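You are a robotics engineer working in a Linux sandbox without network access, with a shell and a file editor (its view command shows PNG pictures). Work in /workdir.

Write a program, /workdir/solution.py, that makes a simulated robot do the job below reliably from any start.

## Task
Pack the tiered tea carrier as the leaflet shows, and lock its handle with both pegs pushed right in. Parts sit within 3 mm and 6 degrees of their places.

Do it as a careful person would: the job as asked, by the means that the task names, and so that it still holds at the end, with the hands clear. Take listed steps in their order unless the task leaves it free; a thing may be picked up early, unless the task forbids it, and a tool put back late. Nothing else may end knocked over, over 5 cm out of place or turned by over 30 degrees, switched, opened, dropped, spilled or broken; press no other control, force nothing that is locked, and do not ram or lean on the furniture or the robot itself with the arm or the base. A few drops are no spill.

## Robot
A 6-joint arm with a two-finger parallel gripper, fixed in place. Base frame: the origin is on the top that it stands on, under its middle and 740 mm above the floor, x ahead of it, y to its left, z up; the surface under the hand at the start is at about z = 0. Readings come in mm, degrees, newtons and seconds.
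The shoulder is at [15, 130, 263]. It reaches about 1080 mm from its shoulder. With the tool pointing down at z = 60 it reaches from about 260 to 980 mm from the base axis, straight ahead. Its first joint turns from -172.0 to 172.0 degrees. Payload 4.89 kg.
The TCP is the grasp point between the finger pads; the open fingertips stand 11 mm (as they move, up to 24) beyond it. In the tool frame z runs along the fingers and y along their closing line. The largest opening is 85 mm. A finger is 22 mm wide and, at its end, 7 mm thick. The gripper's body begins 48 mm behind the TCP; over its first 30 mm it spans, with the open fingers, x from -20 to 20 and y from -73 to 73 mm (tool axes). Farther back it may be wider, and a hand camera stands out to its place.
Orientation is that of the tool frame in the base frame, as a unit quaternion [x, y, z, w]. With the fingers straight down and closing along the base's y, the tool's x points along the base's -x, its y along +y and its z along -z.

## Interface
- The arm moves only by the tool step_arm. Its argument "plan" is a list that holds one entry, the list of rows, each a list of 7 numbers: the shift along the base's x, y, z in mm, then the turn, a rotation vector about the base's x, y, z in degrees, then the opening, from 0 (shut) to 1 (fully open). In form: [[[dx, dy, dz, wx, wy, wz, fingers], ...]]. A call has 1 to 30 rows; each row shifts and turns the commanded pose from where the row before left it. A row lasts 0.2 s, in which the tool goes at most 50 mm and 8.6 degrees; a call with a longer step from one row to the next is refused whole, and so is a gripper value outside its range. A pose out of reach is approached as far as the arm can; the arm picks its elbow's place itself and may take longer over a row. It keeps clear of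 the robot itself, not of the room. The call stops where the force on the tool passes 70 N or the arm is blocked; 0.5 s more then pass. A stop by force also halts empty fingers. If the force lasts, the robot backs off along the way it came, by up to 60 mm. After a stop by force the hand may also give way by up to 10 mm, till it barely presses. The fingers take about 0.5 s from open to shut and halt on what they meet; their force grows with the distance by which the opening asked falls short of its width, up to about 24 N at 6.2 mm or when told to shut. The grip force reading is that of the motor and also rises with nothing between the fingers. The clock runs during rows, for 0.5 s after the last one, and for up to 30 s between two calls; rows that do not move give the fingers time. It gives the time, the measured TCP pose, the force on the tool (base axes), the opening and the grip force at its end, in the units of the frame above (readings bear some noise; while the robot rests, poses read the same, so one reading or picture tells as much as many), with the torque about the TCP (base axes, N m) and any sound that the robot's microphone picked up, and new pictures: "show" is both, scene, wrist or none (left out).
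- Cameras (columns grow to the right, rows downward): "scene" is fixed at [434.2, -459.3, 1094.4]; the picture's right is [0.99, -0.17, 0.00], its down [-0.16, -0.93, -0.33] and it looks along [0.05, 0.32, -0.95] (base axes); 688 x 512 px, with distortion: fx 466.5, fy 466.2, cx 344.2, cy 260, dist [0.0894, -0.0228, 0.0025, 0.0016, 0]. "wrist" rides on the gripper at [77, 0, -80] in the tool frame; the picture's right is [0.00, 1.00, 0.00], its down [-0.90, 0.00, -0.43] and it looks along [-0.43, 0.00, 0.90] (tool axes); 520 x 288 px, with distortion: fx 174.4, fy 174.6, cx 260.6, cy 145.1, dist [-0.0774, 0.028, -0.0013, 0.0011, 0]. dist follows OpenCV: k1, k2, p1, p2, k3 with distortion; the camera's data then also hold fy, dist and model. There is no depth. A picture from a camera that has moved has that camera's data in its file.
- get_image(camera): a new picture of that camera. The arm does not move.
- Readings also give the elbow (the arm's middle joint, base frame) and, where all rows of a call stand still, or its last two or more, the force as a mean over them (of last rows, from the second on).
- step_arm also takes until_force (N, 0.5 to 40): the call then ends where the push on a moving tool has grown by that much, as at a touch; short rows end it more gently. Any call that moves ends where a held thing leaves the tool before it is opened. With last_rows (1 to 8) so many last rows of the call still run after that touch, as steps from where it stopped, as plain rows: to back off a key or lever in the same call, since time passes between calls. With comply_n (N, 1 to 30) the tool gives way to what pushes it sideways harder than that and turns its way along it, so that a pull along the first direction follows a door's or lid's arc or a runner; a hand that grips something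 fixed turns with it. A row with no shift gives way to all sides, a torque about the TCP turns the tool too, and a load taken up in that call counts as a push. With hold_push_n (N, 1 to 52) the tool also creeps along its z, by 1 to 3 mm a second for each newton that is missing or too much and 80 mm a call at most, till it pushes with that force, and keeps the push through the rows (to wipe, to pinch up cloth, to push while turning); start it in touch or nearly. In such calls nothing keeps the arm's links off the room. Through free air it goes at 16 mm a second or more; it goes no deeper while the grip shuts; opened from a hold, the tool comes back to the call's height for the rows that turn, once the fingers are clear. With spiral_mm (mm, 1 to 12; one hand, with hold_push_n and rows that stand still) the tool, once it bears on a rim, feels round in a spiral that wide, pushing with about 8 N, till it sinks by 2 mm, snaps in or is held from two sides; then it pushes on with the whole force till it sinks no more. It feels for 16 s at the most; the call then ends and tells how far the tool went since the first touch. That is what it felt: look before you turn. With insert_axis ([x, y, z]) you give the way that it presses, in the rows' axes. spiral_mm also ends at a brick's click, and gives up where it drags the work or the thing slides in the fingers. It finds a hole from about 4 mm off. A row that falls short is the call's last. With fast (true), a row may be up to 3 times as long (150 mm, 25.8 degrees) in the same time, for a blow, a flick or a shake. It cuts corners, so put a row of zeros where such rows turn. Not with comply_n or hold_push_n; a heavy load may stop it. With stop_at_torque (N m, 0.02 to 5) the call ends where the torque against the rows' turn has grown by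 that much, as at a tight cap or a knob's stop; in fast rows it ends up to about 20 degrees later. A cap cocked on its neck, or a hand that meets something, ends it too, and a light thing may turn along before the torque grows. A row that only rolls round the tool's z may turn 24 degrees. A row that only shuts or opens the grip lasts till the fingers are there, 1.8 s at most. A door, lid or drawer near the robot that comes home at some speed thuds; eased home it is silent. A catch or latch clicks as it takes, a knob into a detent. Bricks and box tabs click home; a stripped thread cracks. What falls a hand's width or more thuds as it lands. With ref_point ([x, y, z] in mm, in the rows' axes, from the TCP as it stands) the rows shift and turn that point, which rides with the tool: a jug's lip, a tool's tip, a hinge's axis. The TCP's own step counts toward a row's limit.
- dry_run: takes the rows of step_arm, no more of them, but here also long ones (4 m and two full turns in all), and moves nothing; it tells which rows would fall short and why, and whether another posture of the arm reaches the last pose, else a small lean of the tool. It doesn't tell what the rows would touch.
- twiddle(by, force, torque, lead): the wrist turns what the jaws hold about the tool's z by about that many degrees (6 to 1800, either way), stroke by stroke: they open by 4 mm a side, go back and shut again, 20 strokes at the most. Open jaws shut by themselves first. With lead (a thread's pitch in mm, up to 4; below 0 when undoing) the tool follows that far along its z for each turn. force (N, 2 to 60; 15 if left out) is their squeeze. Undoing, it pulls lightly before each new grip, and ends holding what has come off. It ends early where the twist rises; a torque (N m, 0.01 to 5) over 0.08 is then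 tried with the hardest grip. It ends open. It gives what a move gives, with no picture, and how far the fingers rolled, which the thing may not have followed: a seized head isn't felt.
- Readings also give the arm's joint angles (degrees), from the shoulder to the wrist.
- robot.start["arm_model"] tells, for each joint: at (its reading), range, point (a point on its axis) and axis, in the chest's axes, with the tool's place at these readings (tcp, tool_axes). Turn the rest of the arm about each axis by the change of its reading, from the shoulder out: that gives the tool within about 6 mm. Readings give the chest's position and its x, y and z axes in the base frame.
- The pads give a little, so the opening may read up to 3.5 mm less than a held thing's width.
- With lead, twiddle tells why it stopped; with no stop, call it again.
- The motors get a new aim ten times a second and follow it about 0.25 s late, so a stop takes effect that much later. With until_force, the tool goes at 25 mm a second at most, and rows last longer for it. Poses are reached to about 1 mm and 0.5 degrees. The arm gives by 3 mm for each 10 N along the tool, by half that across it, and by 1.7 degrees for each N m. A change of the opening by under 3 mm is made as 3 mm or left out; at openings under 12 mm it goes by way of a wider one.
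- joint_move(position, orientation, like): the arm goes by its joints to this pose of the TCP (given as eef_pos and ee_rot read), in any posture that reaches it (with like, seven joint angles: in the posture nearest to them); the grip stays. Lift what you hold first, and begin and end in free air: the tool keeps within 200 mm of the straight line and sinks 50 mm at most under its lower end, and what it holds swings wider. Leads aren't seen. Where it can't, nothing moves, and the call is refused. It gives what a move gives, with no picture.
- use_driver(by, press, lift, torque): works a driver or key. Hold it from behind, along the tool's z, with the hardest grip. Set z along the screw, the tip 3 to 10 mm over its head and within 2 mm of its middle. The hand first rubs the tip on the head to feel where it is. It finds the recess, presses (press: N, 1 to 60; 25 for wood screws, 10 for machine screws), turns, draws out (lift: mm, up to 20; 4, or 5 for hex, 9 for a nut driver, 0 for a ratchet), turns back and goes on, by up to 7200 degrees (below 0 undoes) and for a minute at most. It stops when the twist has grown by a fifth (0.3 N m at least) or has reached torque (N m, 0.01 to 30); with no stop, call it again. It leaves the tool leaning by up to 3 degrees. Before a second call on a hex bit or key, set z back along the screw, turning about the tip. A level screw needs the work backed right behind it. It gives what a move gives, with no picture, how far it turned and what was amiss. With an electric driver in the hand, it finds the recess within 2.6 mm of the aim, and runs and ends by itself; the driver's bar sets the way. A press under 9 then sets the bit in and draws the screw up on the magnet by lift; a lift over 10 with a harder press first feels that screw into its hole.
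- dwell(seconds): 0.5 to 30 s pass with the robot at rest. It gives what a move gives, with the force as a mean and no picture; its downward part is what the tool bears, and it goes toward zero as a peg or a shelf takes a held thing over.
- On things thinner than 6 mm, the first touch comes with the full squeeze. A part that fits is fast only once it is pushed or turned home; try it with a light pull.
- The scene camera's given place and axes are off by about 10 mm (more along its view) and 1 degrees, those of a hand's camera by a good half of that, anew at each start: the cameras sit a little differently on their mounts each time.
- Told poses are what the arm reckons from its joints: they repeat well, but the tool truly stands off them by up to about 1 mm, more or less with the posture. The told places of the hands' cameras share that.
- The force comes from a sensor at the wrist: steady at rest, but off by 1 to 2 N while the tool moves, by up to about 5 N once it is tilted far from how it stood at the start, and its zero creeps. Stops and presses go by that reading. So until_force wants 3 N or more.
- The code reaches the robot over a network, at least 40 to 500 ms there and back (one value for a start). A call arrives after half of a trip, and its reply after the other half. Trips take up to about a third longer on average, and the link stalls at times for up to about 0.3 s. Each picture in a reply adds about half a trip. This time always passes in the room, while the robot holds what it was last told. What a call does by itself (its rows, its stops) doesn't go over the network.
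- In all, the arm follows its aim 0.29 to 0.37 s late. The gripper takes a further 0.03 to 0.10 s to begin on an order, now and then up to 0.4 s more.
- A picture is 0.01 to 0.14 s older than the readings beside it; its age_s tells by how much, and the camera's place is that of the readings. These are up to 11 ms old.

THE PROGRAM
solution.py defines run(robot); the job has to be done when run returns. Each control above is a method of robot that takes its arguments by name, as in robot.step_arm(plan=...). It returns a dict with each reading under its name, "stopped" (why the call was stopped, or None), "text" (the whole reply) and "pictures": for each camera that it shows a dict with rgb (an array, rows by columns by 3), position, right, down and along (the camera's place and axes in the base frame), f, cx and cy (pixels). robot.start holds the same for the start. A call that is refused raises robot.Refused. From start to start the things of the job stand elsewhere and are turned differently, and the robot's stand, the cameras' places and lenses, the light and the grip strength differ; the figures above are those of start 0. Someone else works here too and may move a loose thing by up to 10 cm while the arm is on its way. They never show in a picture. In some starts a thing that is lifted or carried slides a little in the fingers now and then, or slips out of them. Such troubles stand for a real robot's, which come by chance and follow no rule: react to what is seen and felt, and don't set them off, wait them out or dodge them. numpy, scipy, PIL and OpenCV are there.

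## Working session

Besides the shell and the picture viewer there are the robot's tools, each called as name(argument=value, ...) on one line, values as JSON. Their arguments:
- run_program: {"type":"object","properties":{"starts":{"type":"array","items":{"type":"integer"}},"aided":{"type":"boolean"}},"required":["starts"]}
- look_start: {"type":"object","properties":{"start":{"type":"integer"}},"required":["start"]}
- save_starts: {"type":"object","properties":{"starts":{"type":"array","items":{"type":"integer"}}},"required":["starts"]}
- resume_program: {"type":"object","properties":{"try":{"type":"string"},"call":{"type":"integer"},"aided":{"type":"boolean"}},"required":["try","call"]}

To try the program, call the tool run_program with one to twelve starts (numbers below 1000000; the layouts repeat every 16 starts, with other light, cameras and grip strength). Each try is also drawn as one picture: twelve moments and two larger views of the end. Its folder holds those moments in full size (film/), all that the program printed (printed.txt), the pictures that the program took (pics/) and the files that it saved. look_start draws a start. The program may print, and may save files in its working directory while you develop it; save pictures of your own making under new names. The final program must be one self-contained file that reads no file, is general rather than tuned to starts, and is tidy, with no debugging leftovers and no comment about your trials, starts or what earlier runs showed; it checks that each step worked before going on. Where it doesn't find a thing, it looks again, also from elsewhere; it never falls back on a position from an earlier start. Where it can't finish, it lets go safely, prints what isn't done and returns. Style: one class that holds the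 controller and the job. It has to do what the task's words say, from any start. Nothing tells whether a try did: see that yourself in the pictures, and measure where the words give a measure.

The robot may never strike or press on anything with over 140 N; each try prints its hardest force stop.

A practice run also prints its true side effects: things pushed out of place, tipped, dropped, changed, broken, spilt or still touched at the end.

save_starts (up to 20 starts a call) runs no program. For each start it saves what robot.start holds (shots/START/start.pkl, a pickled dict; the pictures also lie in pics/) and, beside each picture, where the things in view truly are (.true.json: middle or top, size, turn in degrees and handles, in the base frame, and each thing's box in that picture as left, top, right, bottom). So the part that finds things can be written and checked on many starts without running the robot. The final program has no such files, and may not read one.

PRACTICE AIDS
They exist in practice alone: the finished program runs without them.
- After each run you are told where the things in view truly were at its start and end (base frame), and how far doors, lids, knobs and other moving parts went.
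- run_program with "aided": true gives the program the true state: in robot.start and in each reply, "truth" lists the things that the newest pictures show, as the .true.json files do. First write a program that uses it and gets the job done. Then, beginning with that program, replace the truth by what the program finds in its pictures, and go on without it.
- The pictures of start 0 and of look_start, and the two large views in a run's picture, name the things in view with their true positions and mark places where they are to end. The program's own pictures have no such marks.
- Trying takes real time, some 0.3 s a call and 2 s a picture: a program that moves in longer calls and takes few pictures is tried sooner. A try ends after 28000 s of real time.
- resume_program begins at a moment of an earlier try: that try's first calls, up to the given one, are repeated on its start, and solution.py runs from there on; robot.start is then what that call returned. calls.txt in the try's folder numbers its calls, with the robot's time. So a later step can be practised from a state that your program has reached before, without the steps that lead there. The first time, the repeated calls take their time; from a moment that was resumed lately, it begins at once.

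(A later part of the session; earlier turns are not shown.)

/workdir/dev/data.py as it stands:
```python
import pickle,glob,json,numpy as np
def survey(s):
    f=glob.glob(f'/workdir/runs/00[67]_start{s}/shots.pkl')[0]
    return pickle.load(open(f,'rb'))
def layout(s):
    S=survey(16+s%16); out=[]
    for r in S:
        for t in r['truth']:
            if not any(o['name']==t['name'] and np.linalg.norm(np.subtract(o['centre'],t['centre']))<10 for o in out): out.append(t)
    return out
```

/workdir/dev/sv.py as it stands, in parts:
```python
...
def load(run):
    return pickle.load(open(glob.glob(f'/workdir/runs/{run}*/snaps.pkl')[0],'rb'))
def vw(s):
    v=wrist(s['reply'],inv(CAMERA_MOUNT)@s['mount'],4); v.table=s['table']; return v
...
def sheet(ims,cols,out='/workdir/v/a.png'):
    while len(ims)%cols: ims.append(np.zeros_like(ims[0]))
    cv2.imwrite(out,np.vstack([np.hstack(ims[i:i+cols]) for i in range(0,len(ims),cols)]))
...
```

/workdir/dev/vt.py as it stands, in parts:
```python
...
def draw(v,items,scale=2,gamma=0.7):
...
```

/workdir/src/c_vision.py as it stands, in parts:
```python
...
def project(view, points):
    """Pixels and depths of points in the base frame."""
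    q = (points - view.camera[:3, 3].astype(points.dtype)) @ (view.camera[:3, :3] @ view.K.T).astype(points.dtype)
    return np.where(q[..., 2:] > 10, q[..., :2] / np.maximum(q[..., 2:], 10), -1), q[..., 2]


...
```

```bash
cd /workdir; sed -n 1,330p src/e_job.py
```

```text
# ---------------------------------------------------------------- the job

OPEN = 85.0
WHOLE_TABLE = np.array([SHOULDER[0], 0, 0]), 1100
SURE, LIKELY, CONFIRMED = 0.55, 0.36, 0.28
IN_FINGERS, SLIDING = (1.5, 1.5, 0.01, 0.01, 0.01, 1.5), (0.01, 0.01, 4, 0.01, 0.01, 3)
TRIES = 8
UP = np.array([0, 0, 1.0])


class Trouble(Exception):
    """A step did not go as planned."""


def new_part(kind):
    """lie: how it lies, which is its kind while it is upright; T: its pose, if known; last: where it was last;
    seat: its pose in the frame, once it is packed."""
    return SimpleNamespace(kind=kind, lie=kind, shape=SHAPES[kind], T=None, last=None, fallen=False, seat=None)


def lay(part, lie, T):
    part.lie, part.shape, part.T = lie, SHAPES[lie], T


def lies(part):
    return [part.kind] + [lie for lie in LIES if part.fallen and lie.startswith(part.kind + " ")]


class Packer:
    def __init__(self, robot):
        self.robot = robot
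        self.reply = robot.start
        self.opening = OPEN
        self.mount = CAMERA_MOUNT
        self.table = None
        self.room = []
        self.frame = new_part("frame")
        self.frame.seat = np.eye(4)
        self.parts = [self.frame] + [new_part(kind) for kind, _ in STEPS]
        self.held = None

    # ------------------------------------------------------------ moving

    def tool(self):
        T = pose(*self.reply["eef_pos"])
        T[:3, :3] = Rotation.from_quat(self.reply["ee_rot"]).as_matrix()
        return T

    def rows(self, path):
        path = np.concatenate([self.tool()[None], path])
        turn = Rotation.from_matrix(path[1:, :3, :3] @ np.swapaxes(path[:-1, :3, :3], 1, 2)).as_rotvec(degrees=True)
        return np.c_[np.diff(path[:, :3, 3], axis=0), turn, np.full(len(turn), self.opening / OPEN)].tolist()

    def step(self, path, show="none", **options):
        """Go along tool poses. Tells whether something stopped the arm."""
        rows = self.rows(path)
        while rows:
            self.reply = self.robot.step_arm(plan=[rows[:30]], show="none" if rows[30:] else show, **options)
            rows = rows[30:]
            if self.held and self.reply["opening"] < GRIPS[self.held.part.lie].width * 0.7 - 2.5:
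                self.lose()
            if self.reply["stopped"]:
                return True
        return False

    def lose(self):
        part, self.held = self.held.part, None
        part.T, part.last, part.fallen = None, self.tool()[:3, 3] * [1, 1, 0], True
        raise Trouble(f"the {part.kind} slipped out of the fingers")

    def move(self, path, **options):
        if self.step(path, **options):
            raise Trouble(f"the arm was stopped ({self.reply['stopped']})")
        if np.linalg.norm(self.tool()[:3, 3] - path[-1][:3, 3]) > 6:
            raise Trouble("the arm fell short")

    def straight(self, goal, pace):
        return line(self.tool(), goal, pace)

    def grip(self, opening, show="none"):
        self.opening = opening
        self.step([self.tool()], show)

    def in_reach(self, path):
        every = len(path) // 29 + 1
        return "would fall short" not in self.robot.dry_run(plan=[self.rows(path[::-every][::-1])])

    def obstacles(self, close=None, without=None):
        """Everything known to stand on the table. The hand may come close to the carrier and to one more part."""
        return self.room + [(part.shape.boxes, part.T, 0.3 if part is close or part.seat is not None else 5)
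                            for part in self.parts if part.T is not None and part is not without]

    def outfit(self):
        """The fingers' opening, the obstacles and the load, as the checks of a path take them."""
        if not self.held:
            return self.opening, self.obstacles(), None
        part = self.held.part
        others = self.obstacles(without=part)
        return GRIPS[part.lie].width, others, (part.shape.boxes, self.held.T, others)

    def way_to(self, goals):
        """The number of the first of these tool poses that has a clear way, and that way."""
        for number, goal in enumerate(goals):
            path = route(self.tool(), goal, *self.outfit(), 30 if self.held else 42)
            if path is not None and self.in_reach(path):
                return number, path
        raise Trouble("there is no clear way")

    # ------------------------------------------------------------ looking

    def snap(self, path, **options):
        """A picture from the hand, at rest after a move."""
        self.move([*path, path[-1]], show="wrist", **options)
        return self.last_view()

    def last_view(self):
        picture, tool = self.reply["pictures"]["wrist"], pose(*self.reply["eef_pos"])
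        tool[:3, :3] = (camera_pose(picture) @ inv(CAMERA_MOUNT))[:3, :3]
        view = make_view(picture, tool @ self.mount)
        view.tool = tool
        mask_hand(view, self.reply["opening"], 9 if self.mount is CAMERA_MOUNT else 4)
        view.table = table_tone(view) if self.table is None else self.table
        return view

    def overview(self):
        picture = self.robot.get_image(camera="scene")["pictures"]["scene"]
        view = make_view(picture, camera_pose(picture))
        view.table = table_tone(view)
        return view

    def look_at(self, point, distance, yaw=None):
        """A picture of a point from about above it, with the camera towards yaw as far as can be."""
        now = polar(self.tool())[3]
        goals, costs = [], []
        for turn, lean, farther in itertools.product(range(-180, 180, 20), (-12, -27, 3, 18, -42), (0, 60, 130)):
            T = hand_pose(*point, (now if yaw is None else yaw) + turn, lean)
            goals.append(T @ pose(pitch=-13) @ pose(z=-distance - farther) @ pose(pitch=13) @ pose(*-CAMERA_MOUNT[:3, 3]))
            costs.append(abs(turn) / (150 if yaw is None else 30) + ((lean + 12) / 20) ** 2 + farther / 50)
        self.opening = OPEN
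        costs = costs + 3 * crowding(clearances(np.array(goals), *self.outfit()) - 8)
        return self.snap(self.way_to(cheapest(goals, costs, 8))[1])

    def survey(self):
        """Pictures of the whole table from high up, all round the middle of the scene camera's view."""
        camera = camera_pose(self.robot.start["pictures"]["scene"])
        middle = polar(camera @ pose(z=-camera[2, 3] / camera[2, 2]))[0]
        views = []
        for aside, radius, height, turn in ((-35, 480, 380, 180), (0, 500, 380, 180), (35, 460, 380, 180),
                                            (45, 400, 340, 90), (5, 400, 340, 45), (-40, 400, 340, 20)):
            goals = from_polar([(bearing, radius + farther, height, bearing + turn, -10, 0)
                                for bearing in middle + aside * np.array([1, 0.7, 0.4, 0]) for farther in (0, 60, 120)])
            views.append(self.snap(self.way_to(goals[clearances(goals, OPEN, []).min(1) > 5])[1]))
        return views

    def learn_mount(self, views, known):
        """Calibrate the hand's camera on big parts; known: their kinds and rough poses."""
        fits = []
        for kind, T in known:
            shape, matches = SHAPES[kind], []
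            for view in (view for view in views if shown(shape, T, view) > 0.6):
                starts = [T] + [nearest_turn(180, near, T) for near in search(shape, view, T[:3, 3], 24, 1)]
                fit = max((fit_edges(shape, start, [view]) for start in starts), key=lambda fit: fit.share)
                matches += fit.matches if fit.share > 0.55 else []
            if len(matches) > 1:
                fits.append(SimpleNamespace(shape=shape, T=T, matches=matches))
        self.mount = calibrate(fits, views, self.mount)

    def is_free(self, lie, T):
        """Whether a part could lie there, with all else that is known."""
        others = [(boxes, place, 0) for boxes, place, _ in self.obstacles()] + [(PLATE, np.eye(4), 0)]
        boxes = SHAPES[lie].boxes
        return body_gaps(T[None], boxes if lie == "frame" else hull(boxes), others).min() > -6

    def rate(self, part, lie, T, views):
        """Judge a guess at how a part lies, minding what its neighbours hide."""
        return judge(lie, T, views, [(other.shape.boxes, other.T) for other in self.parts
                                     if other is not part and other.T is not None and gap(other.T, T) < 260])

    def seek(self, parts, views, centre, radius):
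        """Look for parts that are alike. One that has fallen may lie in any way, also on another part."""
        areas, fits = [(centre, radius)], []
        if parts[0].fallen:
            areas += [(other.T[:3, 3] + top * UP, 90) for other in self.parts for top in TOPS.get(other.kind, ())
                      if other.T is not None and gap(other.T, pose(*centre)) < radius]
        for view in [*views, None]:
            for lie, area in itertools.product(lies(parts[0]), areas) if view else ():
                for T in search(SHAPES[lie], view, *area, 4):
                    if self.is_free(lie, T) and all(gap(T, fit.T) > 8 or fit.kind != lie for fit in fits if fit.quality > LIKELY):
                        fits.append(self.rate(parts[0], lie, T, views))
            for fit in sorted(fits, key=lambda fit: -fit.quality):
                if fit.quality > (SURE if view else LIKELY) and self.is_free(fit.kind, fit.T):
                    lay(parts.pop(), fit.kind, fit.T)
                    if not parts:
                        return

    def seek_all(self, views):
        for kind in KINDS:
            if missing := [part for part in self.parts if part.kind == kind and part.T is None]:
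                self.seek(missing, views, *WHOLE_TABLE)

    def take_stock(self):
        """Find the leaflet and every part, and calibrate the hand's camera on the way."""
        views = self.survey()
        self.table = np.median([view.table for view in views], axis=0)
        for view in views:
            view.table = self.table
        rough = [(kind, best_guess(kind, views, *WHOLE_TABLE)) for kind in ("frame", "caddy tier", "lid", "handle")]
        self.learn_mount(views, [(kind, T) for kind, T in rough if T is not None])
        leaflet = find_leaflet(views + [self.overview()])
        if leaflet is not None:
            self.room = [(LEAFLET[0], leaflet @ LEAFLET[1], 14), (BEHIND_LEAFLET, leaflet, 14)]
        self.seek_all(views)
        if self.frame.T is None:
            self.hunt(self.frame)
        bearing = polar(self.frame.T)[0]
        views += [self.look_at(self.frame.T[:3, 3] + 40 * UP, 260, bearing + turn) for turn in (30, 120, 210, 300)]
        self.learn_mount(views, [(part.kind, part.T) for part in self.parts if part.T is not None and part.shape.period == 180])
        for part in self.parts:
            if part.T is not None:
                part.T = judge(part.kind, part.T, views).T
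        self.seek_all(views)

    def hunt(self, part):
        """Look for a part where it was last, then where the scene camera hints at it, then all over the table."""
        def places():
            if part.last is not None:
                yield part.last
            for T in search(SHAPES[part.kind], self.overview(), *WHOLE_TABLE, 6):
                if self.is_free(part.kind, T):
                    yield T[:3, 3]
            middle = polar(self.tool() if self.frame.T is None else self.frame.T)[0]
            for radius, aside in ((800, 0), (800, -25), (800, 25), (450, 60), (450, 0), (450, -60), (800, -50)):
                yield from_polar((middle + aside, radius, 0, 0, 0, 0))[0, :3, 3]

        for place in places():
            try:
                self.seek([part], [self.look_at(place, 330)], place, 320)
            except Trouble:
                continue
            if part.T is not None:
                return
        raise Trouble(f"the {part.kind} can't be found")

    def track(self, part, views):
        """Measure a loose part anew; it may have been moved. Tells whether it still lies about as it did."""
        before, lie = part.T, part.lie
        fits = [self.rate(part, lie, before, views)]
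        if fits[0].quality < SURE or part.fallen:
            fits += [self.rate(part, other, T, views) for other in lies(part) for T in search(SHAPES[other], views[-1], before[:3, 3], 18, 2)]
        fit = max(fits, key=lambda fit: fit.quality)
        if fit.quality > CONFIRMED:
            lay(part, fit.kind, nearest_turn(fit.shape.period, fit.T, before))
        else:
            part.T, part.last = None, before[:3, 3] * [1, 1, 0]
            self.seek([part], views[-1:], part.last, 130)
        return part.T is not None and part.lie == lie and gap(part.T, before) < 12 and abs(wrap(yaw_of(part.T) - yaw_of(before))) < 12

    def packed(self):
        return [part for part in self.parts if part.seat is not None]

    def carrier(self):
        """The frame and all that is packed in it, as one shape."""
        return joined([(part.shape, part.seat) for part in self.packed()])

    def set_frame(self, T):
        for part in self.packed():
            part.T = T @ part.seat

    def track_carrier(self, view, screens=()):
        """Measure the carrier anew; it may have been nudged or moved. Tells whether the picture confirms a pose."""
        carrier, before = self.carrier(), self.frame.T
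        fit = fit_edges(carrier, before, [view], (1, 1, 0.3, 0.05, 0.05, 0.5), screens=screens)
        if fit.share < 0.6 and fit.count > 40:
            top = [part for part in self.packed() if part.kind in ("frame", "caddy tier", "cup tier", "lid")][-1]
            starts = [before @ pose(*shift) for shift in lattice((-16, -8, 0, 8, 16), (-4, 4), [0])]
            starts += [nearest_turn(180, T, top.T) @ inv(top.seat) for T in search(top.shape, view, top.T[:3, 3], 130, 3)]
            other = max((fit_edges(carrier, T, [view], screens=screens) for T in starts), key=lambda fit: fit.share * (fit.count > 40))
            if other.share > fit.share + 0.12:
                fit = other
        if fit.share > 0.45:
            self.set_frame(fit.T)
        return fit.share > 0.45 and fit.count > 40

    def track_held(self, view):
        """Measure how a big held part has slid down or turned in the fingers. A small one is only felt."""
        held, screens = self.held, [(self.carrier().boxes, self.frame.T)]
        if held.seen is None:
            return
        before = view.tool @ held.seen
        fits = [fit_edges(held.part.shape, before @ pose(z=-slide, yaw=turn), [view], SLIDING, 2.5, screens)
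                for slide in (0, 3, 6) for turn in ((0, -4, 4, -8, 8) if held.part.kind == "lid" else (0,))]
        fit = max(fits, key=lambda fit: fit.share + 0.1 * (fit is fits[0]))
        if fit.share > 0.45:
            slip = inv(before) @ fit.T
            held.T, held.seen = held.T @ slip, held.seen @ slip

    # ------------------------------------------------------------ taking a part

    def way_out(self, grasp, part, in_hand):
        """The shifts that lift a grasped part clear, drawing it out from under anything that overhangs it."""
        grips, others = GRIPS[part.lie], self.obstacles(without=part)
        load = part.shape.boxes, in_hand, others
        for distance in (0, 25, 50, 80):
            ways = [np.array([(0, 0, 0), (0, 0, 7), (x, y, 7), (x, y, 45)]) for x, y, _ in ring(distance, 16 if distance else 1)]
            costs = []
            for way in ways:
                shifts = [shift for a, b in zip(way, way[1:]) for shift in np.linspace(a, b, 4)] + [way[-1] + 40 * UP]
                gaps = clearances(np.array([shifted(grasp, shift) for shift in shifts]), grips.width, others, load)
                costs.append(crowding((gaps - np.minimum(gaps[0] - 1, 0)).min(0)[None])[0])
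            for way in cheapest(ways, costs, 1):
                return way[1:] if distance else way[-1:]
        return None

    def way_in(self, grasp, part):
        """The pose from which the open hand looks at a part and goes straight for it."""
        for hover in (grasp @ pose(z=-85), shifted(grasp @ pose(z=-40), 45 * UP), shifted(grasp, 80 * UP), grasp @ pose(z=-55)):
            if clearances(line(grasp, hover, 10, True), GRIPS[part.lie].wide, self.obstacles(part)).min() > 0:
                return hover
        return None

    def put_costs(self, part, puts):
        """How well the hand fits at these tool poses, and on the way down to them, with the fingers eased."""
        opening, others = GRIPS[part.lie].width + 9, self.obstacles(without=part)
        return crowding(np.min([clearances(shifted(puts, lift * UP), opening, others) for lift in (0, 25, 60, 110)], axis=0)) if len(puts) else []

    def choose_grasp(self, part, targets):
        """The best way to hold a part that suits both its place and one of the targets, or None."""
        grips, sides = GRIPS[part.lie], part.T @ turns(part.shape.period)
```

```bash
cd /workdir; sed -n 330,640p src/e_job.py
```

```text
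        grips, sides = GRIPS[part.lie], part.T @ turns(part.shape.period)
        takes = sides[:, None] @ grips.poses
        puts = self.put_costs(part, (targets[:, None] @ grips.poses).reshape(-1, 4, 4)).reshape(len(targets), -1)
        costs = crowding(clearances(takes.reshape(-1, 4, 4), grips.wide, self.obstacles(part))).reshape(len(sides), -1)
        costs += puts.min(0) + grips.costs + 0.15 * (1 - takes[..., :3, 0] @ self.tool()[:3, 0])
        for side, i in cheapest(list(np.ndindex(costs.shape)), costs.ravel(), 20):
            grasp = takes[side, i]
            hover = self.way_in(grasp, part)
            shifts = None if hover is None else self.way_out(grasp, part, inv(grips.poses[i]))
            path = None if shifts is None else route(self.tool(), hover, grips.wide, self.obstacles(), None, 42)
            if path is not None and self.in_reach(np.r_[path, [grasp], [shifted(grasp, shift) for shift in shifts]]):
                part.T = sides[side]
                return SimpleNamespace(part=part, path=path, hold=grips.poses[i], back=inv(grasp) @ hover, shifts=shifts)
        return None

    def pick(self, plan):
        """Take a part up as planned. Tells whether it was there to be taken."""
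        part, self.opening = plan.part, GRIPS[plan.part.lie].wide
        views = [self.snap(plan.path)]
        if not self.track(part, views):
            return False
        near = twist(untwist(plan.back) * 42 / np.linalg.norm(plan.back[:3, 3]))
        views.append(self.snap(self.straight(part.T @ plan.hold @ near, 20)))
        if not self.track(part, views):
            self.move(self.straight(views[0].tool, 20))
            return False
        self.move(self.straight(part.T @ plan.hold, 5), until_force=8)
        self.close_on(part, inv(plan.hold))
        self.move(through([self.tool()] + [shifted(self.tool(), shift) for shift in plan.shifts], 12))
        return True

    def close_on(self, part, in_hand):
        """Shut the fingers, and check by their opening, and for a big part by a picture, that they hold it as meant."""
        big, seen = part.shape.period == 180, None
        self.grip(0, "wrist" if big else "none")
        if abs(self.reply["opening"] - GRIPS[part.lie].width) > 4:
            raise Trouble(f"the fingers didn't close on the {part.kind}")
        if big:
            view = self.last_view()
            fit = fit_edges(part.shape, view.tool @ in_hand, [view], IN_FINGERS, 2.5)
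            if fit.share < 0.3:
                raise Trouble(f"the {part.kind} isn't held as meant")
            seen = inv(view.tool) @ fit.T
            in_hand = in_hand @ twist(untwist(inv(in_hand) @ seen) / 2)
        self.held = SimpleNamespace(part=part, origin=part.T, T=in_hand, seen=seen)

    def fetch(self, kind, seat):
        """Get a part into the hand in a way that suits its seat."""
        targets = self.target(kind, seat) @ turns(SHAPES[kind].period)
        for _ in range(TRIES):
            loose = [part for part in self.parts if part.kind == kind and part.seat is None]
            for part in loose:
                if part.T is None:
                    self.hunt(part)
            loose.sort(key=lambda part: gap(part.T, targets[0]))
            plan = next(filter(None, (self.choose_grasp(part, targets) for part in loose if part.lie == kind)), None)
            if plan is None:
                self.shift(loose[0])
            elif self.pick(plan):
                return
        raise Trouble(f"the {kind} can't be taken up")

    # ------------------------------------------------------------ putting a part down

    def aim(self, target, shift=(0, 0, 0)):
        """The tool pose that holds the part shifted from a target, along the target's axes."""
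        return target @ pose(*shift) @ inv(self.held.T)

    def offset(self, target):
        """Where the held part is, as seen from a target."""
        return (inv(target) @ self.tool() @ self.held.T)[:3, 3]

    def lower(self, target):
        """Lower the held part gently until it rests. Gives its height above the target."""
        if not self.step(line(self.tool(), self.aim(target, -7 * UP), 1.2, True), until_force=5):
            raise Trouble(f"the {self.held.part.kind} finds nothing to rest on")
        return self.offset(target)[2]

    def let_go(self):
        part = self.held.part
        part.T, self.held = self.tool() @ self.held.T, None
        self.grip(GRIPS[part.lie].width + 9)

    def withdraw(self, height=75):
        """Rise straight up, open the hand and take a picture."""
        self.move(self.straight(shifted(self.tool(), height * UP), 20))
        self.opening = OPEN
        return self.snap(np.repeat([self.tool()], 2, axis=0))

    def free_spots(self, part):
        """Poses at an easy reach where a fresh picture shows bare table and nothing is known to stand."""
        bearing, size = polar(self.frame.T)[0], np.abs(part.shape.boxes[:, :4]).max() + 45
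        spots = from_polar([(bearing + aside, radius, 0, 0, 0, 0) for aside in range(-70, 71, 7) for radius in range(420, 741, 40)]) @ DOWN
        spots = spots[body_gaps(spots, np.array([[-size, size, -size, size, 0, 50]]), self.obstacles(without=part)).min(1) > 0]
        view, patch = self.overview(), np.vstack([ring(size + 30, 12), ring(size / 2, 6)])
        bare = colour_map(view, "table")[pixels(view, project(view, carry(spots, patch))[0])].min(1) > 0.5
        return np.array(cheapest(spots, np.where(bare, [gap(spot, self.frame.T) for spot in spots], np.inf), 3)).reshape(-1, 4, 4)

    def set_down(self, spots):
        """Stand the held part on one of these places on the table."""
        part = self.held.part
        targets = (spots[:, None] @ turns(30)).reshape(-1, 4, 4)
        targets = cheapest(targets, self.put_costs(part, targets @ inv(self.held.T)), 8)
        number, path = self.way_to([self.aim(target, 45 * UP) for target in targets])
        self.move(path)
        if not self.step(self.straight(self.aim(targets[number], 12 * UP), 5), until_force=6):
            self.lower(targets[number])
        self.let_go()
        part.T = pose(*part.T[:2, 3], 0, yaw_of(part.T))
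        self.move(self.straight(self.tool() @ pose(z=-25), 10))
        self.withdraw()

    def shift(self, part):
        """Move a part to a free spot where it can be held in any way, tipping it back if it has fallen over."""
        spots = self.free_spots(part)
        ways = [(LIES[part.lie][0], tip_over(part.lie))] if part.lie in LIES else []
        for lie, tip in ways + [(part.lie, np.eye(4))] if len(spots) else ():
            if plan := self.choose_grasp(part, (spots[:, None] @ turns(30)).reshape(-1, 4, 4) @ inv(tip)):
                if self.pick(plan):
                    self.held.T = self.held.T @ tip
                    lay(part, lie, part.T @ tip)
                    self.set_down(spots)
                return
        raise Trouble(f"there is no way to hold the {part.kind}")

    # ------------------------------------------------------------ packing

    def target(self, kind, seat):
        """Where a part belongs; it follows the tier that it stands in or on."""
        tiers = [part.seat for part in self.packed() if "tier" in part.kind]
        if not tiers or kind in ("handle", "peg"):
            return self.frame.T @ seat
        return self.frame.T @ pose(*tiers[-1][:2, 3], 0, wrap(yaw_of(tiers[-1]), 180)) @ seat

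    def line_up(self, path, **options):
        """Move, then measure the held part and the carrier. Tells whether the carrier was made out."""
        view = self.snap(path, **options)
        self.track_held(view)
        return self.track_carrier(view, [(self.held.part.shape.boxes, view.tool @ self.held.T)])

    def bring(self, seat, shift):
        """Carry the held part to a shift from its seat. Gives the seat, turned as suits the hand."""
        part = self.held.part
        seats = seat @ turns(part.shape.period)
        seats = cheapest(seats, self.put_costs(part, self.target(part.kind, seats) @ inv(self.held.T)), 6)
        if not seats:
            self.set_down(self.free_spots(part))
            raise Trouble(f"the {part.kind} had to be held in another way")
        hovers = [self.aim(self.target(part.kind, seat), shift) for seat in seats]
        number, path = self.way_to(hovers)
        before = self.frame.T
        if not self.line_up(path):
            peeks = [hovers[number] @ pose(0, aside, -20) for aside in (110, -110)]
            peeks.sort(key=lambda peek: -gap(peek @ self.held.T, hovers[number]))
            if not any(self.line_up(self.way_to([peek])[1]) for peek in peeks if clearances(peek[None], *self.outfit()).min() > 0):
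                raise Trouble("the carrier can't be made out")
        if gap(before, self.frame.T) > 8 or abs(wrap(yaw_of(before) - yaw_of(self.frame.T))) > 5:
            raise Trouble("the carrier has been moved")
        return seats[number]

    def measure_seat(self, part, seat, view):
        """How far a part that was let go in the carrier lies from its seat, and how well that is seen."""
        self.track_carrier(view, [(part.shape.boxes, part.T)])
        target, screens = self.target(part.kind, seat), [(self.carrier().boxes, self.frame.T)]
        fit = max((fit_edges(part.shape, T, [view], (3, 3, 1.5, 2, 2, 3), screens=screens) for T in (target, part.T)), key=lambda fit: fit.share)
        part.T = fit.T
        return inv(target) @ fit.T, fit.share

    def put(self, seat):
        """Lower the held part into its seat, let go, and check that it sits there."""
        part, kind = self.held.part, self.held.part.kind
        big = part.shape.period == 180
        over, ready = (184 - seat[2, 3]) * UP, (32 if kind == "handle" else 9 if big else 14) * UP
        seat = self.bring(seat, over)
        self.move(self.straight(self.aim(self.target(kind, seat), over), 25))
        for aside in ((0, 0, 0), *ring(1.3, 6)[[0, 3, 2, 5, 4, 1]]):
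            self.line_up(self.straight(self.aim(self.target(kind, seat), ready + 2 * UP), 5), until_force=6)
            target = self.target(kind, seat) @ pose(*aside)
            self.move(self.straight(self.aim(target, ready), 3))
            if self.lower(target) < (2.8 if big else 12):
                break
        else:
            raise Trouble(f"the {kind} doesn't go down into its place")
        self.let_go()
        off, share = self.measure_seat(part, seat, self.withdraw())
        if share < 0.4 or np.linalg.norm(off[:2, 3]) > 2.5 or off[2, 3] > 2.2 or tilt_of(off) > (2 if "tier" in kind or kind == "lid" else 5):
            raise Trouble(f"the {kind} doesn't sit right")
        part.seat = inv(self.frame.T) @ self.target(kind, seat) @ (pose(*off[:2, 3], 0, yaw_of(off)) if "tier" in kind else np.eye(4))
        self.set_frame(self.frame.T)

    def start_peg(self, seat):
        """Feel the handle's height with the held peg's head, then feed the peg into its hole and let go."""
        self.bring(seat @ PEG_REST, 30 * UP)
        self.line_up(self.straight(self.aim(self.frame.T @ seat @ PEG_REST, 13 * UP), 5), until_force=6)
        home = self.frame.T @ seat
        self.held.T = self.held.T @ pose(z=-self.lower(home @ PEG_REST))
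        around = [self.aim(home @ PEG_REST, shift) for shift in ((0, 0, 4), (-22, 0, 4))] + [self.aim(home, (-31, 0, 2))]
        self.move(through([self.tool()] + around, 6))
        for aside, rise in ((0, 0), (0, -0.8), (0, 0.8), (1.2, 0), (-1.2, 0)):
            start, end = (self.aim(home @ pose(x, aside, rise) @ PEG_SLANT) for x in (-28, -14))
            self.move(self.straight(start, 2))
            self.step(line(self.tool(), end, 1.5, True), until_force=5)
            if self.offset(home)[0] > -19:
                return self.let_go()
        self.move(self.straight(self.aim(home, (-32, 0, 1)), 5))
        raise Trouble("the peg doesn't go into its hole")

    def peg_gap(self, part, seat, view):
        """How far a peg in its hole is from home, or None if it isn't seen there."""
        self.track_carrier(view, [(part.shape.boxes, part.T)])
        screens = [(self.carrier().boxes, self.frame.T)]
        fit = max((fit_edges(part.shape, self.frame.T @ seat @ pose(-out), [view], (3, 1, 0.3, 1, 1, 2), screens=screens)
                   for out in range(0, 25, 3)), key=lambda fit: fit.share)
        if fit.share < 0.45:
            return None
        part.T = fit.T
        return -(inv(self.frame.T @ seat) @ fit.T)[0, 3]

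    def push_peg(self, part, seat):
        """Push a peg that is in its hole right in with the shut fingertips, and check it."""
        for beyond in (1.5, 2.5, 4, None):
            out = self.peg_gap(part, seat, self.withdraw(50))
            if out is None:
                out = self.peg_gap(part, seat, self.look_at(part.T[:3, 3], 190, yaw_of(part.T) + 90))
            if out is None:
                part.T, part.last, part.fallen = None, part.T[:3, 3] * [1, 1, 0], True
                raise Trouble("the peg isn't in its hole")
            if out < 1 and beyond != 1.5:
                part.seat = seat
                return self.set_frame(self.frame.T)
            if beyond is None:
                raise Trouble("the peg doesn't go right in")
            home, self.opening = self.frame.T @ seat, 0
            costs = crowding(np.min([clearances(home @ pose(x) @ PEG_PUSHES, 0, self.obstacles(without=part)) for x in (0, -out - 6)], axis=0))
            pushes = cheapest(PEG_PUSHES, costs + 0.2 * np.arange(len(costs)) - PEG_PUSHES[:, :3, 0] @ (inv(home) @ self.tool())[:3, 0], 4)
            number, path = self.way_to([home @ pose(-out - 6, 0, 30) @ push for push in pushes])
            self.move(path)
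            self.move(self.straight(home @ pose(-out - 6) @ pushes[number], 5), until_force=6)
            self.step(line(self.tool(), home @ pose(beyond) @ pushes[number], 1.5, True), until_force=4 + 2 * beyond)
            self.move(self.straight(home @ pose(-8) @ pushes[number], 5))

    def do_step(self, kind, seat):
        """Bring one part of a kind to its seat, going on from wherever an earlier attempt has left it."""
        if self.held and self.held.part.lie != kind:
            self.put_back()
        if not self.held:
            for part in self.parts:
                if part.lie == kind == "peg" and part.T is not None and np.linalg.norm((part.T - self.frame.T @ seat)[:3, 3]) < 25:
                    return self.push_peg(part, seat)
            self.fetch(kind, seat)
        part = self.held.part
        if kind == "peg":
            self.start_peg(seat)
            self.push_peg(part, seat)
        else:
            self.put(seat)

    # ------------------------------------------------------------ the whole job

    def get_clear(self):
        """Raise the hand. It keeps hold of what it carries, and eases off anything else."""
        if not self.held and self.opening == 0:
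            self.grip(min(self.reply["opening"] + 12, OPEN))
        for height in (120, 60, 30):
            goal = shifted(self.tool(), height * UP)
            if self.tool()[2, 3] < 260 and self.in_reach(goal[None]):
                self.step(self.straight(goal, 15))
                return

    def put_back(self):
        """Stand what the hand holds on the table, best where it came from."""
        if self.held:
            origin = self.held.origin
            self.set_down(origin[None] if origin[2, 3] < 2 else self.free_spots(self.held.part))

    def attempt(self, *actions):
        """Run actions in turn. Gives the trouble that ended them, if any."""
        try:
            for action in actions:
                action()
        except (Trouble, self.robot.Refused) as trouble:
            return trouble
        return None

    def insist(self, action):
        """Try an action a few times, now and then with a fresh grip. Gives the last trouble if all tries fail."""
        trouble = self.attempt(action)
        for again in range(1, TRIES):
            if trouble:
                trouble = self.attempt(self.get_clear, *([] if again % 2 else [self.put_back]), action)
        return trouble

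    def pack(self):
        trouble = self.insist(self.take_stock)
        for kind, seat in STEPS:
            trouble = trouble or self.insist(partial(self.do_step, kind, seat))
        if trouble:
            self.insist(self.put_back)
            left = ", ".join(kind for kind, _ in STEPS[len(self.packed()) - 1:])
            print(f"Not done, because {trouble}. Still to be packed: {left}.")
        self.attempt(self.get_clear)


def run(robot):
    Packer(robot).pack()
```

```bash
cd /workdir; cat dev/tail.py; cat dev/t20.py; cat dev/sv.py; cat dev/ed.py; ls runs | tail -15; df -h . | tail -1
```

```text
# ======== dev instrumentation
import pickle, time, traceback
_NAME={'carrier frame':'frame','caddy tier':'caddy tier','cup tier':'cup tier','carrier lid':'lid','carrier handle':'handle','green tea caddy':'green caddy','yellow tea caddy':'yellow caddy','tasting cup':'cup','locking peg':'peg','tea carrier leaflet':'leaflet'}
_log=open('log.txt','w'); _snaps=[]; _calls=[0]
def L(*a): print(f'[{_calls[0]}]',*a,file=_log,flush=True)
def _f(v,n=1): return '('+' '.join(f'{x:.{n}f}' for x in v)+')'
def _d(T): u=untwist(T); return _f(u[:3])+_f(np.degrees(u[3:]))
def _wrap(name,after):
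    f=getattr(Packer,name)
    def g(self,*a,**k):
        pre=dict(held=self.held and self.held.T.copy(),frame=self.frame.T,T=getattr(a[0],'T',None) if a and isinstance(a[0],SimpleNamespace) else None,t=time.process_time())
        r=f(self,*a,**k); after(self,r,pre,*a,**k); return r
    setattr(Packer,name,g)
class _R:
    def __init__(s,r): s.r=r; s.start=r.start; s.Refused=r.Refused
    def __getattr__(s,n):
        def g(**k):
            r=getattr(s.r,n)(**k); _calls[0]+=1
            if n=='dry_run' and 'would fall short' in r: L('  dry:',r['text'][:200].replace('\n',' '))
            elif n!='dry_run' and n!='get_image':
                extra=[x for x in r if x not in ('stopped','text','time_s','eef_pos','ee_rot','wrist_force','torque','opening','grasp_force','joint angles','elbow','pictures','truth','chest position','chest axes') and not x.startswith('joints allow') and 'mean' not in x]
                extra=[x for x in extra if not x.startswith('stopped in')]
                if (r['stopped'] and 'as was asked' not in r['stopped']) or extra: L('  stop:',str(r['stopped'])[:70],[(x,r[x]) for x in extra],_f(r['wrist_force']),r['opening'])
            return r
        return g
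def _snap(self,v,pre,*a,**k):
    _snaps.append(dict(call=_calls[0],reply=dict(self.reply),mount=self.mount,table=v.table,held=self.held and (self.held.part.lie,self.held.T.copy(),np.eye(4),self.held.seen),room=self.room,parts=[(p.lie,p.T,p.seat) for p in self.parts]))
_wrap('last_view',_snap)
_wrap('learn_mount',lambda s,r,pre,*a: L('mount',_d(inv(CAMERA_MOUNT)@s.mount),len(a[1])))
_wrap('take_stock',lambda s,r,pre: L('stock',[(p.kind,p.T is not None and _f([*p.T[:2,3],yaw_of(p.T)],0)) for p in s.parts],'cpu',round(time.process_time()-pre['t'])))
_wrap('track',lambda s,r,pre,p,v: L(' track',p.lie,r,p.T is not None and _f([*(p.T-pre['T'])[:2,3],wrap(yaw_of(p.T)-yaw_of(pre['T']))]),p.T is not None and round(judge(p.lie,p.T,v).quality,2)))
def _th(s,r,pre,v):
    z=(inv(pre['held'])@s.held.T)[2,3]
    y=yaw_of(inv(pre['held'])@s.held.T)
    if abs(z)>1.4 or abs(y)>0.7: L(' slid',round(z,1),round(y,1))
_wrap('track_held',_th)
def _co(s,r,pre,p,H):
    if s.held.seen is None: return L(' closed',s.reply['opening'])
    v=_snaps.pop() and s.last_view(); f=fit_edges(p.shape,v.tool@s.held.seen,[v],(.01,)*6); L(' closed',s.reply['opening'],_f([*(inv(H)@s.held.seen)[:2,3],yaw_of(inv(H)@s.held.seen)]),f'{f.share:.2f}/{f.count:.0f}')
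_wrap('close_on',_co)
_wrap('offset',lambda s,r,pre,t: L(' at',_f(r),'F',_f(s.reply['wrist_force']),'stop' if s.reply['stopped'] else ''))
def _tc(s,r,pre,v,screens=()):
    f=fit_edges(s.carrier(),s.frame.T,[v],(.01,)*6,screens=screens); L(' carrier',_d(inv(pre['frame'])@s.frame.T),r,f'{f.share:.2f}/{f.count:.0f}')
_wrap('track_carrier',_tc)
_wrap('measure_seat',lambda s,r,pre,p,*a: L(' SEAT',p.kind,_d(r[0]),f'{r[1]:.2f}'))
_wrap('peg_gap',lambda s,r,pre,p,*a: L(' PEG',r if r is None else round(r,1)))
_wrap('set_down',lambda s,r,pre,*a: L(' SET DOWN'))
_wrap('attempt',lambda s,r,pre,*a: r and L('TROUBLE',str(r)[:110]))
_wrap('choose_grasp',lambda s,r,pre,p,t: L('GRASP',p.lie,r and (_f(polar(p.T@r.hold),0),len(r.shifts)),'cpu',round(time.process_time()-pre['t'],1),'t',s.reply['time_s']))
_wrap('hunt',lambda s,r,pre,p: L('hunted',p.lie,_f([*p.T[:3,3],yaw_of(p.T),tilt_of(p.T)],0)))
import os
if os.path.exists('/workdir/dev/hook.py'): exec(open('/workdir/dev/hook.py').read())
_run=run
def run(robot):
    _t=time.time()
    try: _run(_R(robot))
    except Exception: L(traceback.format_exc()[-700:]); print(traceback.format_exc().splitlines()[-1][:100])
    L('real',round(time.time()-_t),'cpu',round(time.process_time()))
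    pickle.dump(_snaps,open('snaps.pkl','wb'))
from sv import *
exec(open('/workdir/src/e_job.py').read())
def packer(s):
    p=Packer(SimpleNamespace(start=s['reply'])); p.room=s['room']
    for q,(k,T,seat) in zip(p.parts,s['parts']): lay(q,k,T); q.seat=seat
    return p
if __name__=='__main__':
  for run,calls,xy in (('014_start3',(248,249,250,261,263,266,270),(719,424)),('014_start6',(235,237,247,249,251),(609,380))):
    S=load(run)
    for s in [s for s in S if s['call'] in calls]:
        p=packer(s); q=[q for q in p.parts if q.kind=='peg' and q.seat is None][0]; q.T=None; q.fallen=True; v=vw(s); t0=time.time()
        c=np.array([*xy,0.]) if s['call']>251 or run[-1]=='6' else np.array([813,223,0.])
        p.seek([q],[v],c,320); 
        best={l:max([round(p.rate(q,l,T,[v]).quality,2) for T in search(SHAPES[l],v,c,18,2)] or [0]) for l in lies(q)}
        print(run[4:],s['call'],q.T is not None and (q.lie,q.T[:3,3].round().tolist(),round(yaw_of(q.T))),[float(x) for x in best.values()],round(time.time()-t0,1))
from vt import *
import glob
def load(run):
    return pickle.load(open(glob.glob(f'/workdir/runs/{run}*/snaps.pkl')[0],'rb'))
def vw(s):
    v=wrist(s['reply'],inv(CAMERA_MOUNT)@s['mount'],4); v.table=s['table']; return v
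def items(s,v):
    out=[(k,T) for k,T,seat in s['parts'] if T is not None and not (s['held'] and seat is None and k==s['held'][0])]
    return out+([(s['held'][0],v.tool@s['held'][1])] if s['held'] else [])
def sheet(ims,cols,out='/workdir/v/a.png'):
    while len(ims)%cols: ims.append(np.zeros_like(ims[0]))
    cv2.imwrite(out,np.vstack([np.hstack(ims[i:i+cols]) for i in range(0,len(ims),cols)]))
if __name__=='__main__':
    S=load(sys.argv[1]); mode=sys.argv[2]; ims=[]
    for c in map(int,sys.argv[3:]):
        s=min(S,key=lambda s:abs(s['call']-c)); v=vw(s)
        if 'z' in mode: im=draw(v,items(s,v) if 'o' in mode else [],4)[70*4:220*4,185*4:335*4]; im=cv2.resize(im,(440,440),interpolation=cv2.INTER_AREA)
        else: im=draw(v,items(s,v) if 'o' in mode else [],1.3)
        cv2.putText(im,str(s['call']),(4,16),0,0.55,(0,255,255),1); ims.append(im)
    sheet(ims,4 if 'z' in mode else 2)
def edit(p, pairs):
    s=open(p).read()
    for a,b in pairs:
        assert s.count(a)==1,(p,s.count(a),a[:70])
        s=s.replace(a,b)
    open(p,'w').write(s)
def between(p,start,end,new):
    s=open(p).read(); i=s.index(start); j=s.index(end,i) if end else len(s)
    open(p,'w').write(s[:i]+new+s[j:])
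G,B,V,A,J,T=['/workdir/'+x for x in ('src/a_geom.py','src/b_shapes.py','src/c_vision.py','src/d_arm.py','src/e_job.py','dev/tail.py')]
012_start9
013_start13
013_start7
014_start10
014_start11
014_start13
014_start14
014_start15
014_start17
014_start3
014_start4
014_start5
014_start6
014_start7
014_start8
/dev/vda        252G  3.3G   78G   5% /
```

```bash
cd /workdir/dev; export OMP_NUM_THREADS=1 OPENBLAS_NUM_THREADS=1; cat vt.py; python3 t20.py; tail -30 ../runs/014_start3/log.txt | cut -c1-160; ls ../runs/014_start3
```

```text
import sys,time,pickle
sys.path.insert(0,'/workdir/dev')
for f in ('a_geom','b_shapes','c_vision','d_arm'): exec(open(f'/workdir/src/{f}.py').read())
from data import *
NAME={'carrier frame':'frame','caddy tier':'caddy tier','cup tier':'cup tier','carrier lid':'lid','carrier handle':'handle','green tea caddy':'green caddy','yellow tea caddy':'yellow caddy','tasting cup':'cup','locking peg':'peg','tea carrier leaflet':'leaflet'}
def truepose(t):
    T=pose(*t['centre'][:2],0,t['yaw'])
    return T@pose(yaw=180)@pose(-12.7) if 'peg' in t['name'] else T
def told(p):
    T=np.eye(4); T[:3,:3]=Rotation.from_matrix(np.stack([p['right'],p['down'],p['along']],1)).as_matrix(); T[:3,3]=p['position']; return T
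def wrist(r,corr=np.eye(4),margin=9):
    p=r['pictures']['wrist']; tool=told(p)@inv(CAMERA_MOUNT); tool[:3,3]=r['eef_pos']
    v=make_view(p,tool@CAMERA_MOUNT@corr); v.tool=tool; mask_hand(v,r['opening'],margin); v.table=table_tone(v); return v
def scene(r):
    p=r['pictures']['scene']; v=make_view(p,told(p)); v.table=table_tone(v); return v
def draw(v,items,scale=2,gamma=0.7):
    im=(255*(v.rgb[...,::-1]/255.)**gamma).astype(np.uint8); im[v.valid==0,0]=120
    im=cv2.resize(im,None,fx=scale,fy=scale,interpolation=cv2.INTER_CUBIC)
    for k,T in items:
        m=match_edges(SHAPES[k],T,v,1.5)
        if m is None: continue
        for u,c in zip(project(v,carry(T,m.points))[0],m.close): cv2.circle(im,tuple((((u+.5)*scale-.5)*8).round().astype(int).tolist()),8,(255,255,0) if c else (255,0,255),-1,cv2.LINE_AA,3)
    return im
start3 248 ('peg', [814.0, 223.0, -0.0], -80) [0.75, 0.32, 0.55, 0.45, 0.33] 0.9
start3 250 ('peg', [814.0, 224.0, -0.0], -81) [0.8, 0.07, 0.65, 0.22, 0.27] 0.7
start3 261 ('peg on end', [719.0, 425.0, -0.0], 119) [0.44, 0.65, 0.38, 0.23, 0.33] 1.6
start3 263 False [0.19, 0.15, 0.11, 0.11, 0.14] 0.4
start3 270 False [0.0, 0.0, 0.0, 0.0, 0.0] 0.1
start6 235 ('peg on end', [607.0, 380.0, -0.0], -17) [0.3, 0.52, 0.19, 0.17, 0.26] 0.9
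start6 247 ('peg on end', [500.0, 354.0, 117.0], 174) [0.35, 0.14, 0.18, 0.29, 0.2] 2.6
start6 249 ('peg on end', [611.0, 377.0, -0.0], -110) [0.32, 0.37, 0.25, 0.3, 0.29] 1.2
[222]  carrier (-0.2 -0.1 0.0)(0.0 -0.0 -0.0) True 0.63/118
[223]  carrier (-0.2 0.1 0.0)(0.0 -0.0 0.0) True 0.53/113
[224]  at (0.4 -0.3 0.9) F (0.2 -0.1 0.6) stop
[227]  at (-13.9 0.1 1.8) F (-0.3 0.7 0.1) 
[230]  carrier (-0.0 -0.4 -0.1)(0.0 -0.0 -0.4) True 0.72/168
[230]  PEG 14.5
[237]  carrier (1.0 0.2 -0.0)(0.0 0.0 0.1) True 0.77/177
[237]  PEG 0.7
[238] GRASP peg ('(18 790 27 -82 0 0)', 1) cpu 0.1 t 627.3
[239]  track peg True (0.7 -1.2 1.6) 0.68
[240]  track peg True (-0.1 -0.0 0.2) 0.67
[242]  closed 15.8 (0.1 -0.1 -0.2) 0.53/25
[243]   stop: stopped in row 6: the held thing left the tool; the commanded pose is  [] (0.4 0.5 -0.1) 0.0
[243] TROUBLE the peg slipped out of the fingers
[248] hunted peg (813.7 223.4 -0.0)
[249] GRASP peg ('(17 787 27 -80 -0 0)', 1) cpu 0.0 t 651.4
[250]  track peg True (0.0 0.8 -0.2) 0.8
[251]  track peg True (0.1 -0.0 -0.2) 0.76
[253]  closed 15.8 (0.3 -0.0 -0.3) 0.50/26
[256]   stop: stopped in row 21: the held thing left the tool; the commanded pose is [('heard', 'thud')] (0.2 0.0 0.0) 0.0
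[256] TROUBLE the peg slipped out of the fingers
[261] hunted peg (716.0 429.5 0.0)
[262] GRASP peg ('(34 784 27 -60 -0 0)', 1) cpu 0.1 t 677.0
[263]  track peg False False False
[294] TROUBLE the peg can't be found
[325] TROUBLE the peg can't be found
[356] TROUBLE the peg can't be found
[357]   dry: would fall short: row 1 (row 1: joint 3 at its end (1 is at the shoulder); short by 61.0 mm and 0.0 degrees; no clear posture reaches the last pose
[388] TROUBLE the peg can't be found
[390] real 1167 cpu 79
calls.txt
film
film.png
log.txt
pics
printed.txt
snaps.pkl
solution.py
```

```bash
cd /workdir/dev; export OMP_NUM_THREADS=1 OPENBLAS_NUM_THREADS=1; cat > t21.py <<'E'
from t20 import *
ims=[]
for run,calls,xy in (('014_start3',(261,263,266,294),(719,424)),('014_start6',(235,237,249,251),(609,380))):
    S=load(run); print([s['call'] for s in S if s['call']>225])
    for c in calls:
        s=min(S,key=lambda s:abs(s['call']-c)); v=vw(s)
        u=project(v,np.array([[*xy,15.]]))[0][0]; im=draw(v,[],1)
        im=cv2.getRectSubPix(im,(60,60),tuple(map(float,u))); im=cv2.resize(im,(360,360),interpolation=cv2.INTER_CUBIC)
        cv2.putText(im,f"{s['call']} {v.camera[:3,3].round()}",(4,16),0,0.5,(0,255,255),1); ims.append(im)
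sheet(ims,4)
E
python3 t21.py
```

```text
[230, 237, 239, 240, 242, 248, 250, 251, 253, 261, 263, 265, 268, 270, 274, 276, 278, 280, 282, 284, 286, 288, 290, 292, 294, 298, 301, 303, 305, 307, 309, 311, 313, 315, 317, 319, 321, 323, 325, 329, 332, 334, 336, 338, 340, 342, 344, 346, 348, 350, 352, 354, 356, 361, 364, 366, 368, 370, 372, 374, 376, 378, 380, 382, 384, 386, 388]
[227, 235, 239, 242, 244, 247, 249, 252, 254, 257, 260, 263, 265, 267, 269, 271, 273, 277, 279, 281, 284, 286, 291, 294, 297, 300, 302, 304, 306, 308, 310, 314, 316, 318, 321, 323, 328, 331, 334, 337, 339, 341, 343, 345, 347, 351, 353, 355, 358, 360, 365, 368, 371, 374, 376, 379, 382, 384, 386, 390, 392, 394, 397, 399, 404, 407, 410, 413, 415, 418, 421, 423, 425, 429, 431, 433, 436, 438]
```

View /workdir/v/a.png

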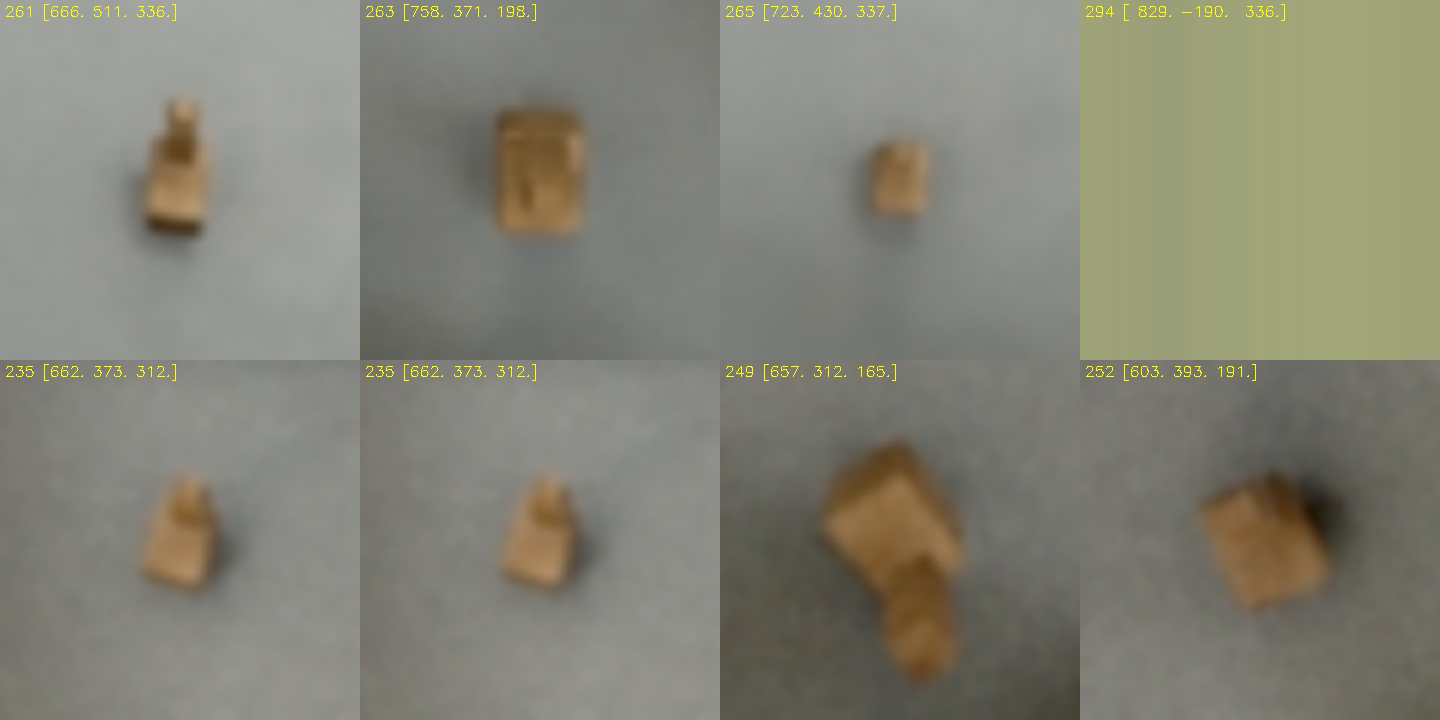

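```bash
cd /workdir/dev; export OMP_NUM_THREADS=1 OPENBLAS_NUM_THREADS=1; python3 - <<'E'
from sv import *
S=load('014_start3'); s=[s for s in S if s['call']==263][0]
for t in s['reply']['truth'][:40]:
    if 'peg' in t['name'] or 'cup' in t['name']: print(t)
E
cat ../runs/014_start3/printed.txt | head -30 | cut -c1-200; sed -n 250,258p ../runs/014_start3/calls.txt | cut -c1-200
```

```text
{'name': 'cup tier', 'centre': [481.0, 307.0, 85.0], 'size': [160.0, 110.0, 51.0], 'yaw': -46.0, 'tilt': 0, 'foot_top_z': [59.0, 110.0]}
{'name': 'tasting cup', 'centre': [481.0, 306.0, 84.0], 'size': [40.0, 39.0, 33.0], 'yaw': -88.0, 'tilt': 0, 'foot_top_z': [67.0, 100.0]}
{'name': 'tasting cup', 'centre': [448.0, 340.0, 84.0], 'size': [40.0, 39.0, 33.0], 'yaw': 27.0, 'tilt': 0, 'foot_top_z': [67.0, 100.0]}
{'name': 'tasting cup', 'centre': [513.0, 272.0, 84.0], 'size': [40.0, 39.0, 33.0], 'yaw': 6.0, 'tilt': 0, 'foot_top_z': [67.0, 100.0]}
{'name': 'locking peg', 'centre': [542.0, 243.0, 161.0], 'size': [43.0, 16.0, 20.0], 'yaw': -46.0, 'tilt': 0, 'foot_top_z': [151.0, 171.0]}
{'name': 'locking peg', 'centre': [719.0, 424.0, 22.0], 'size': [43.0, 16.0, 20.0], 'yaw': 152.0, 'tilt': 90, 'foot_top_z': [0.0, 43.0]}
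Not done, because the peg can't be found. Still to be packed: peg.
250 655.3 s step_arm
251 657.5 s step_arm
252 660.7 s step_arm
253 661.9 s step_arm
254 664.0 s step_arm
255 664.3 s dry_run
256 669.0 s step_arm
257 670.3 s step_arm
258 670.5 s dry_run
```

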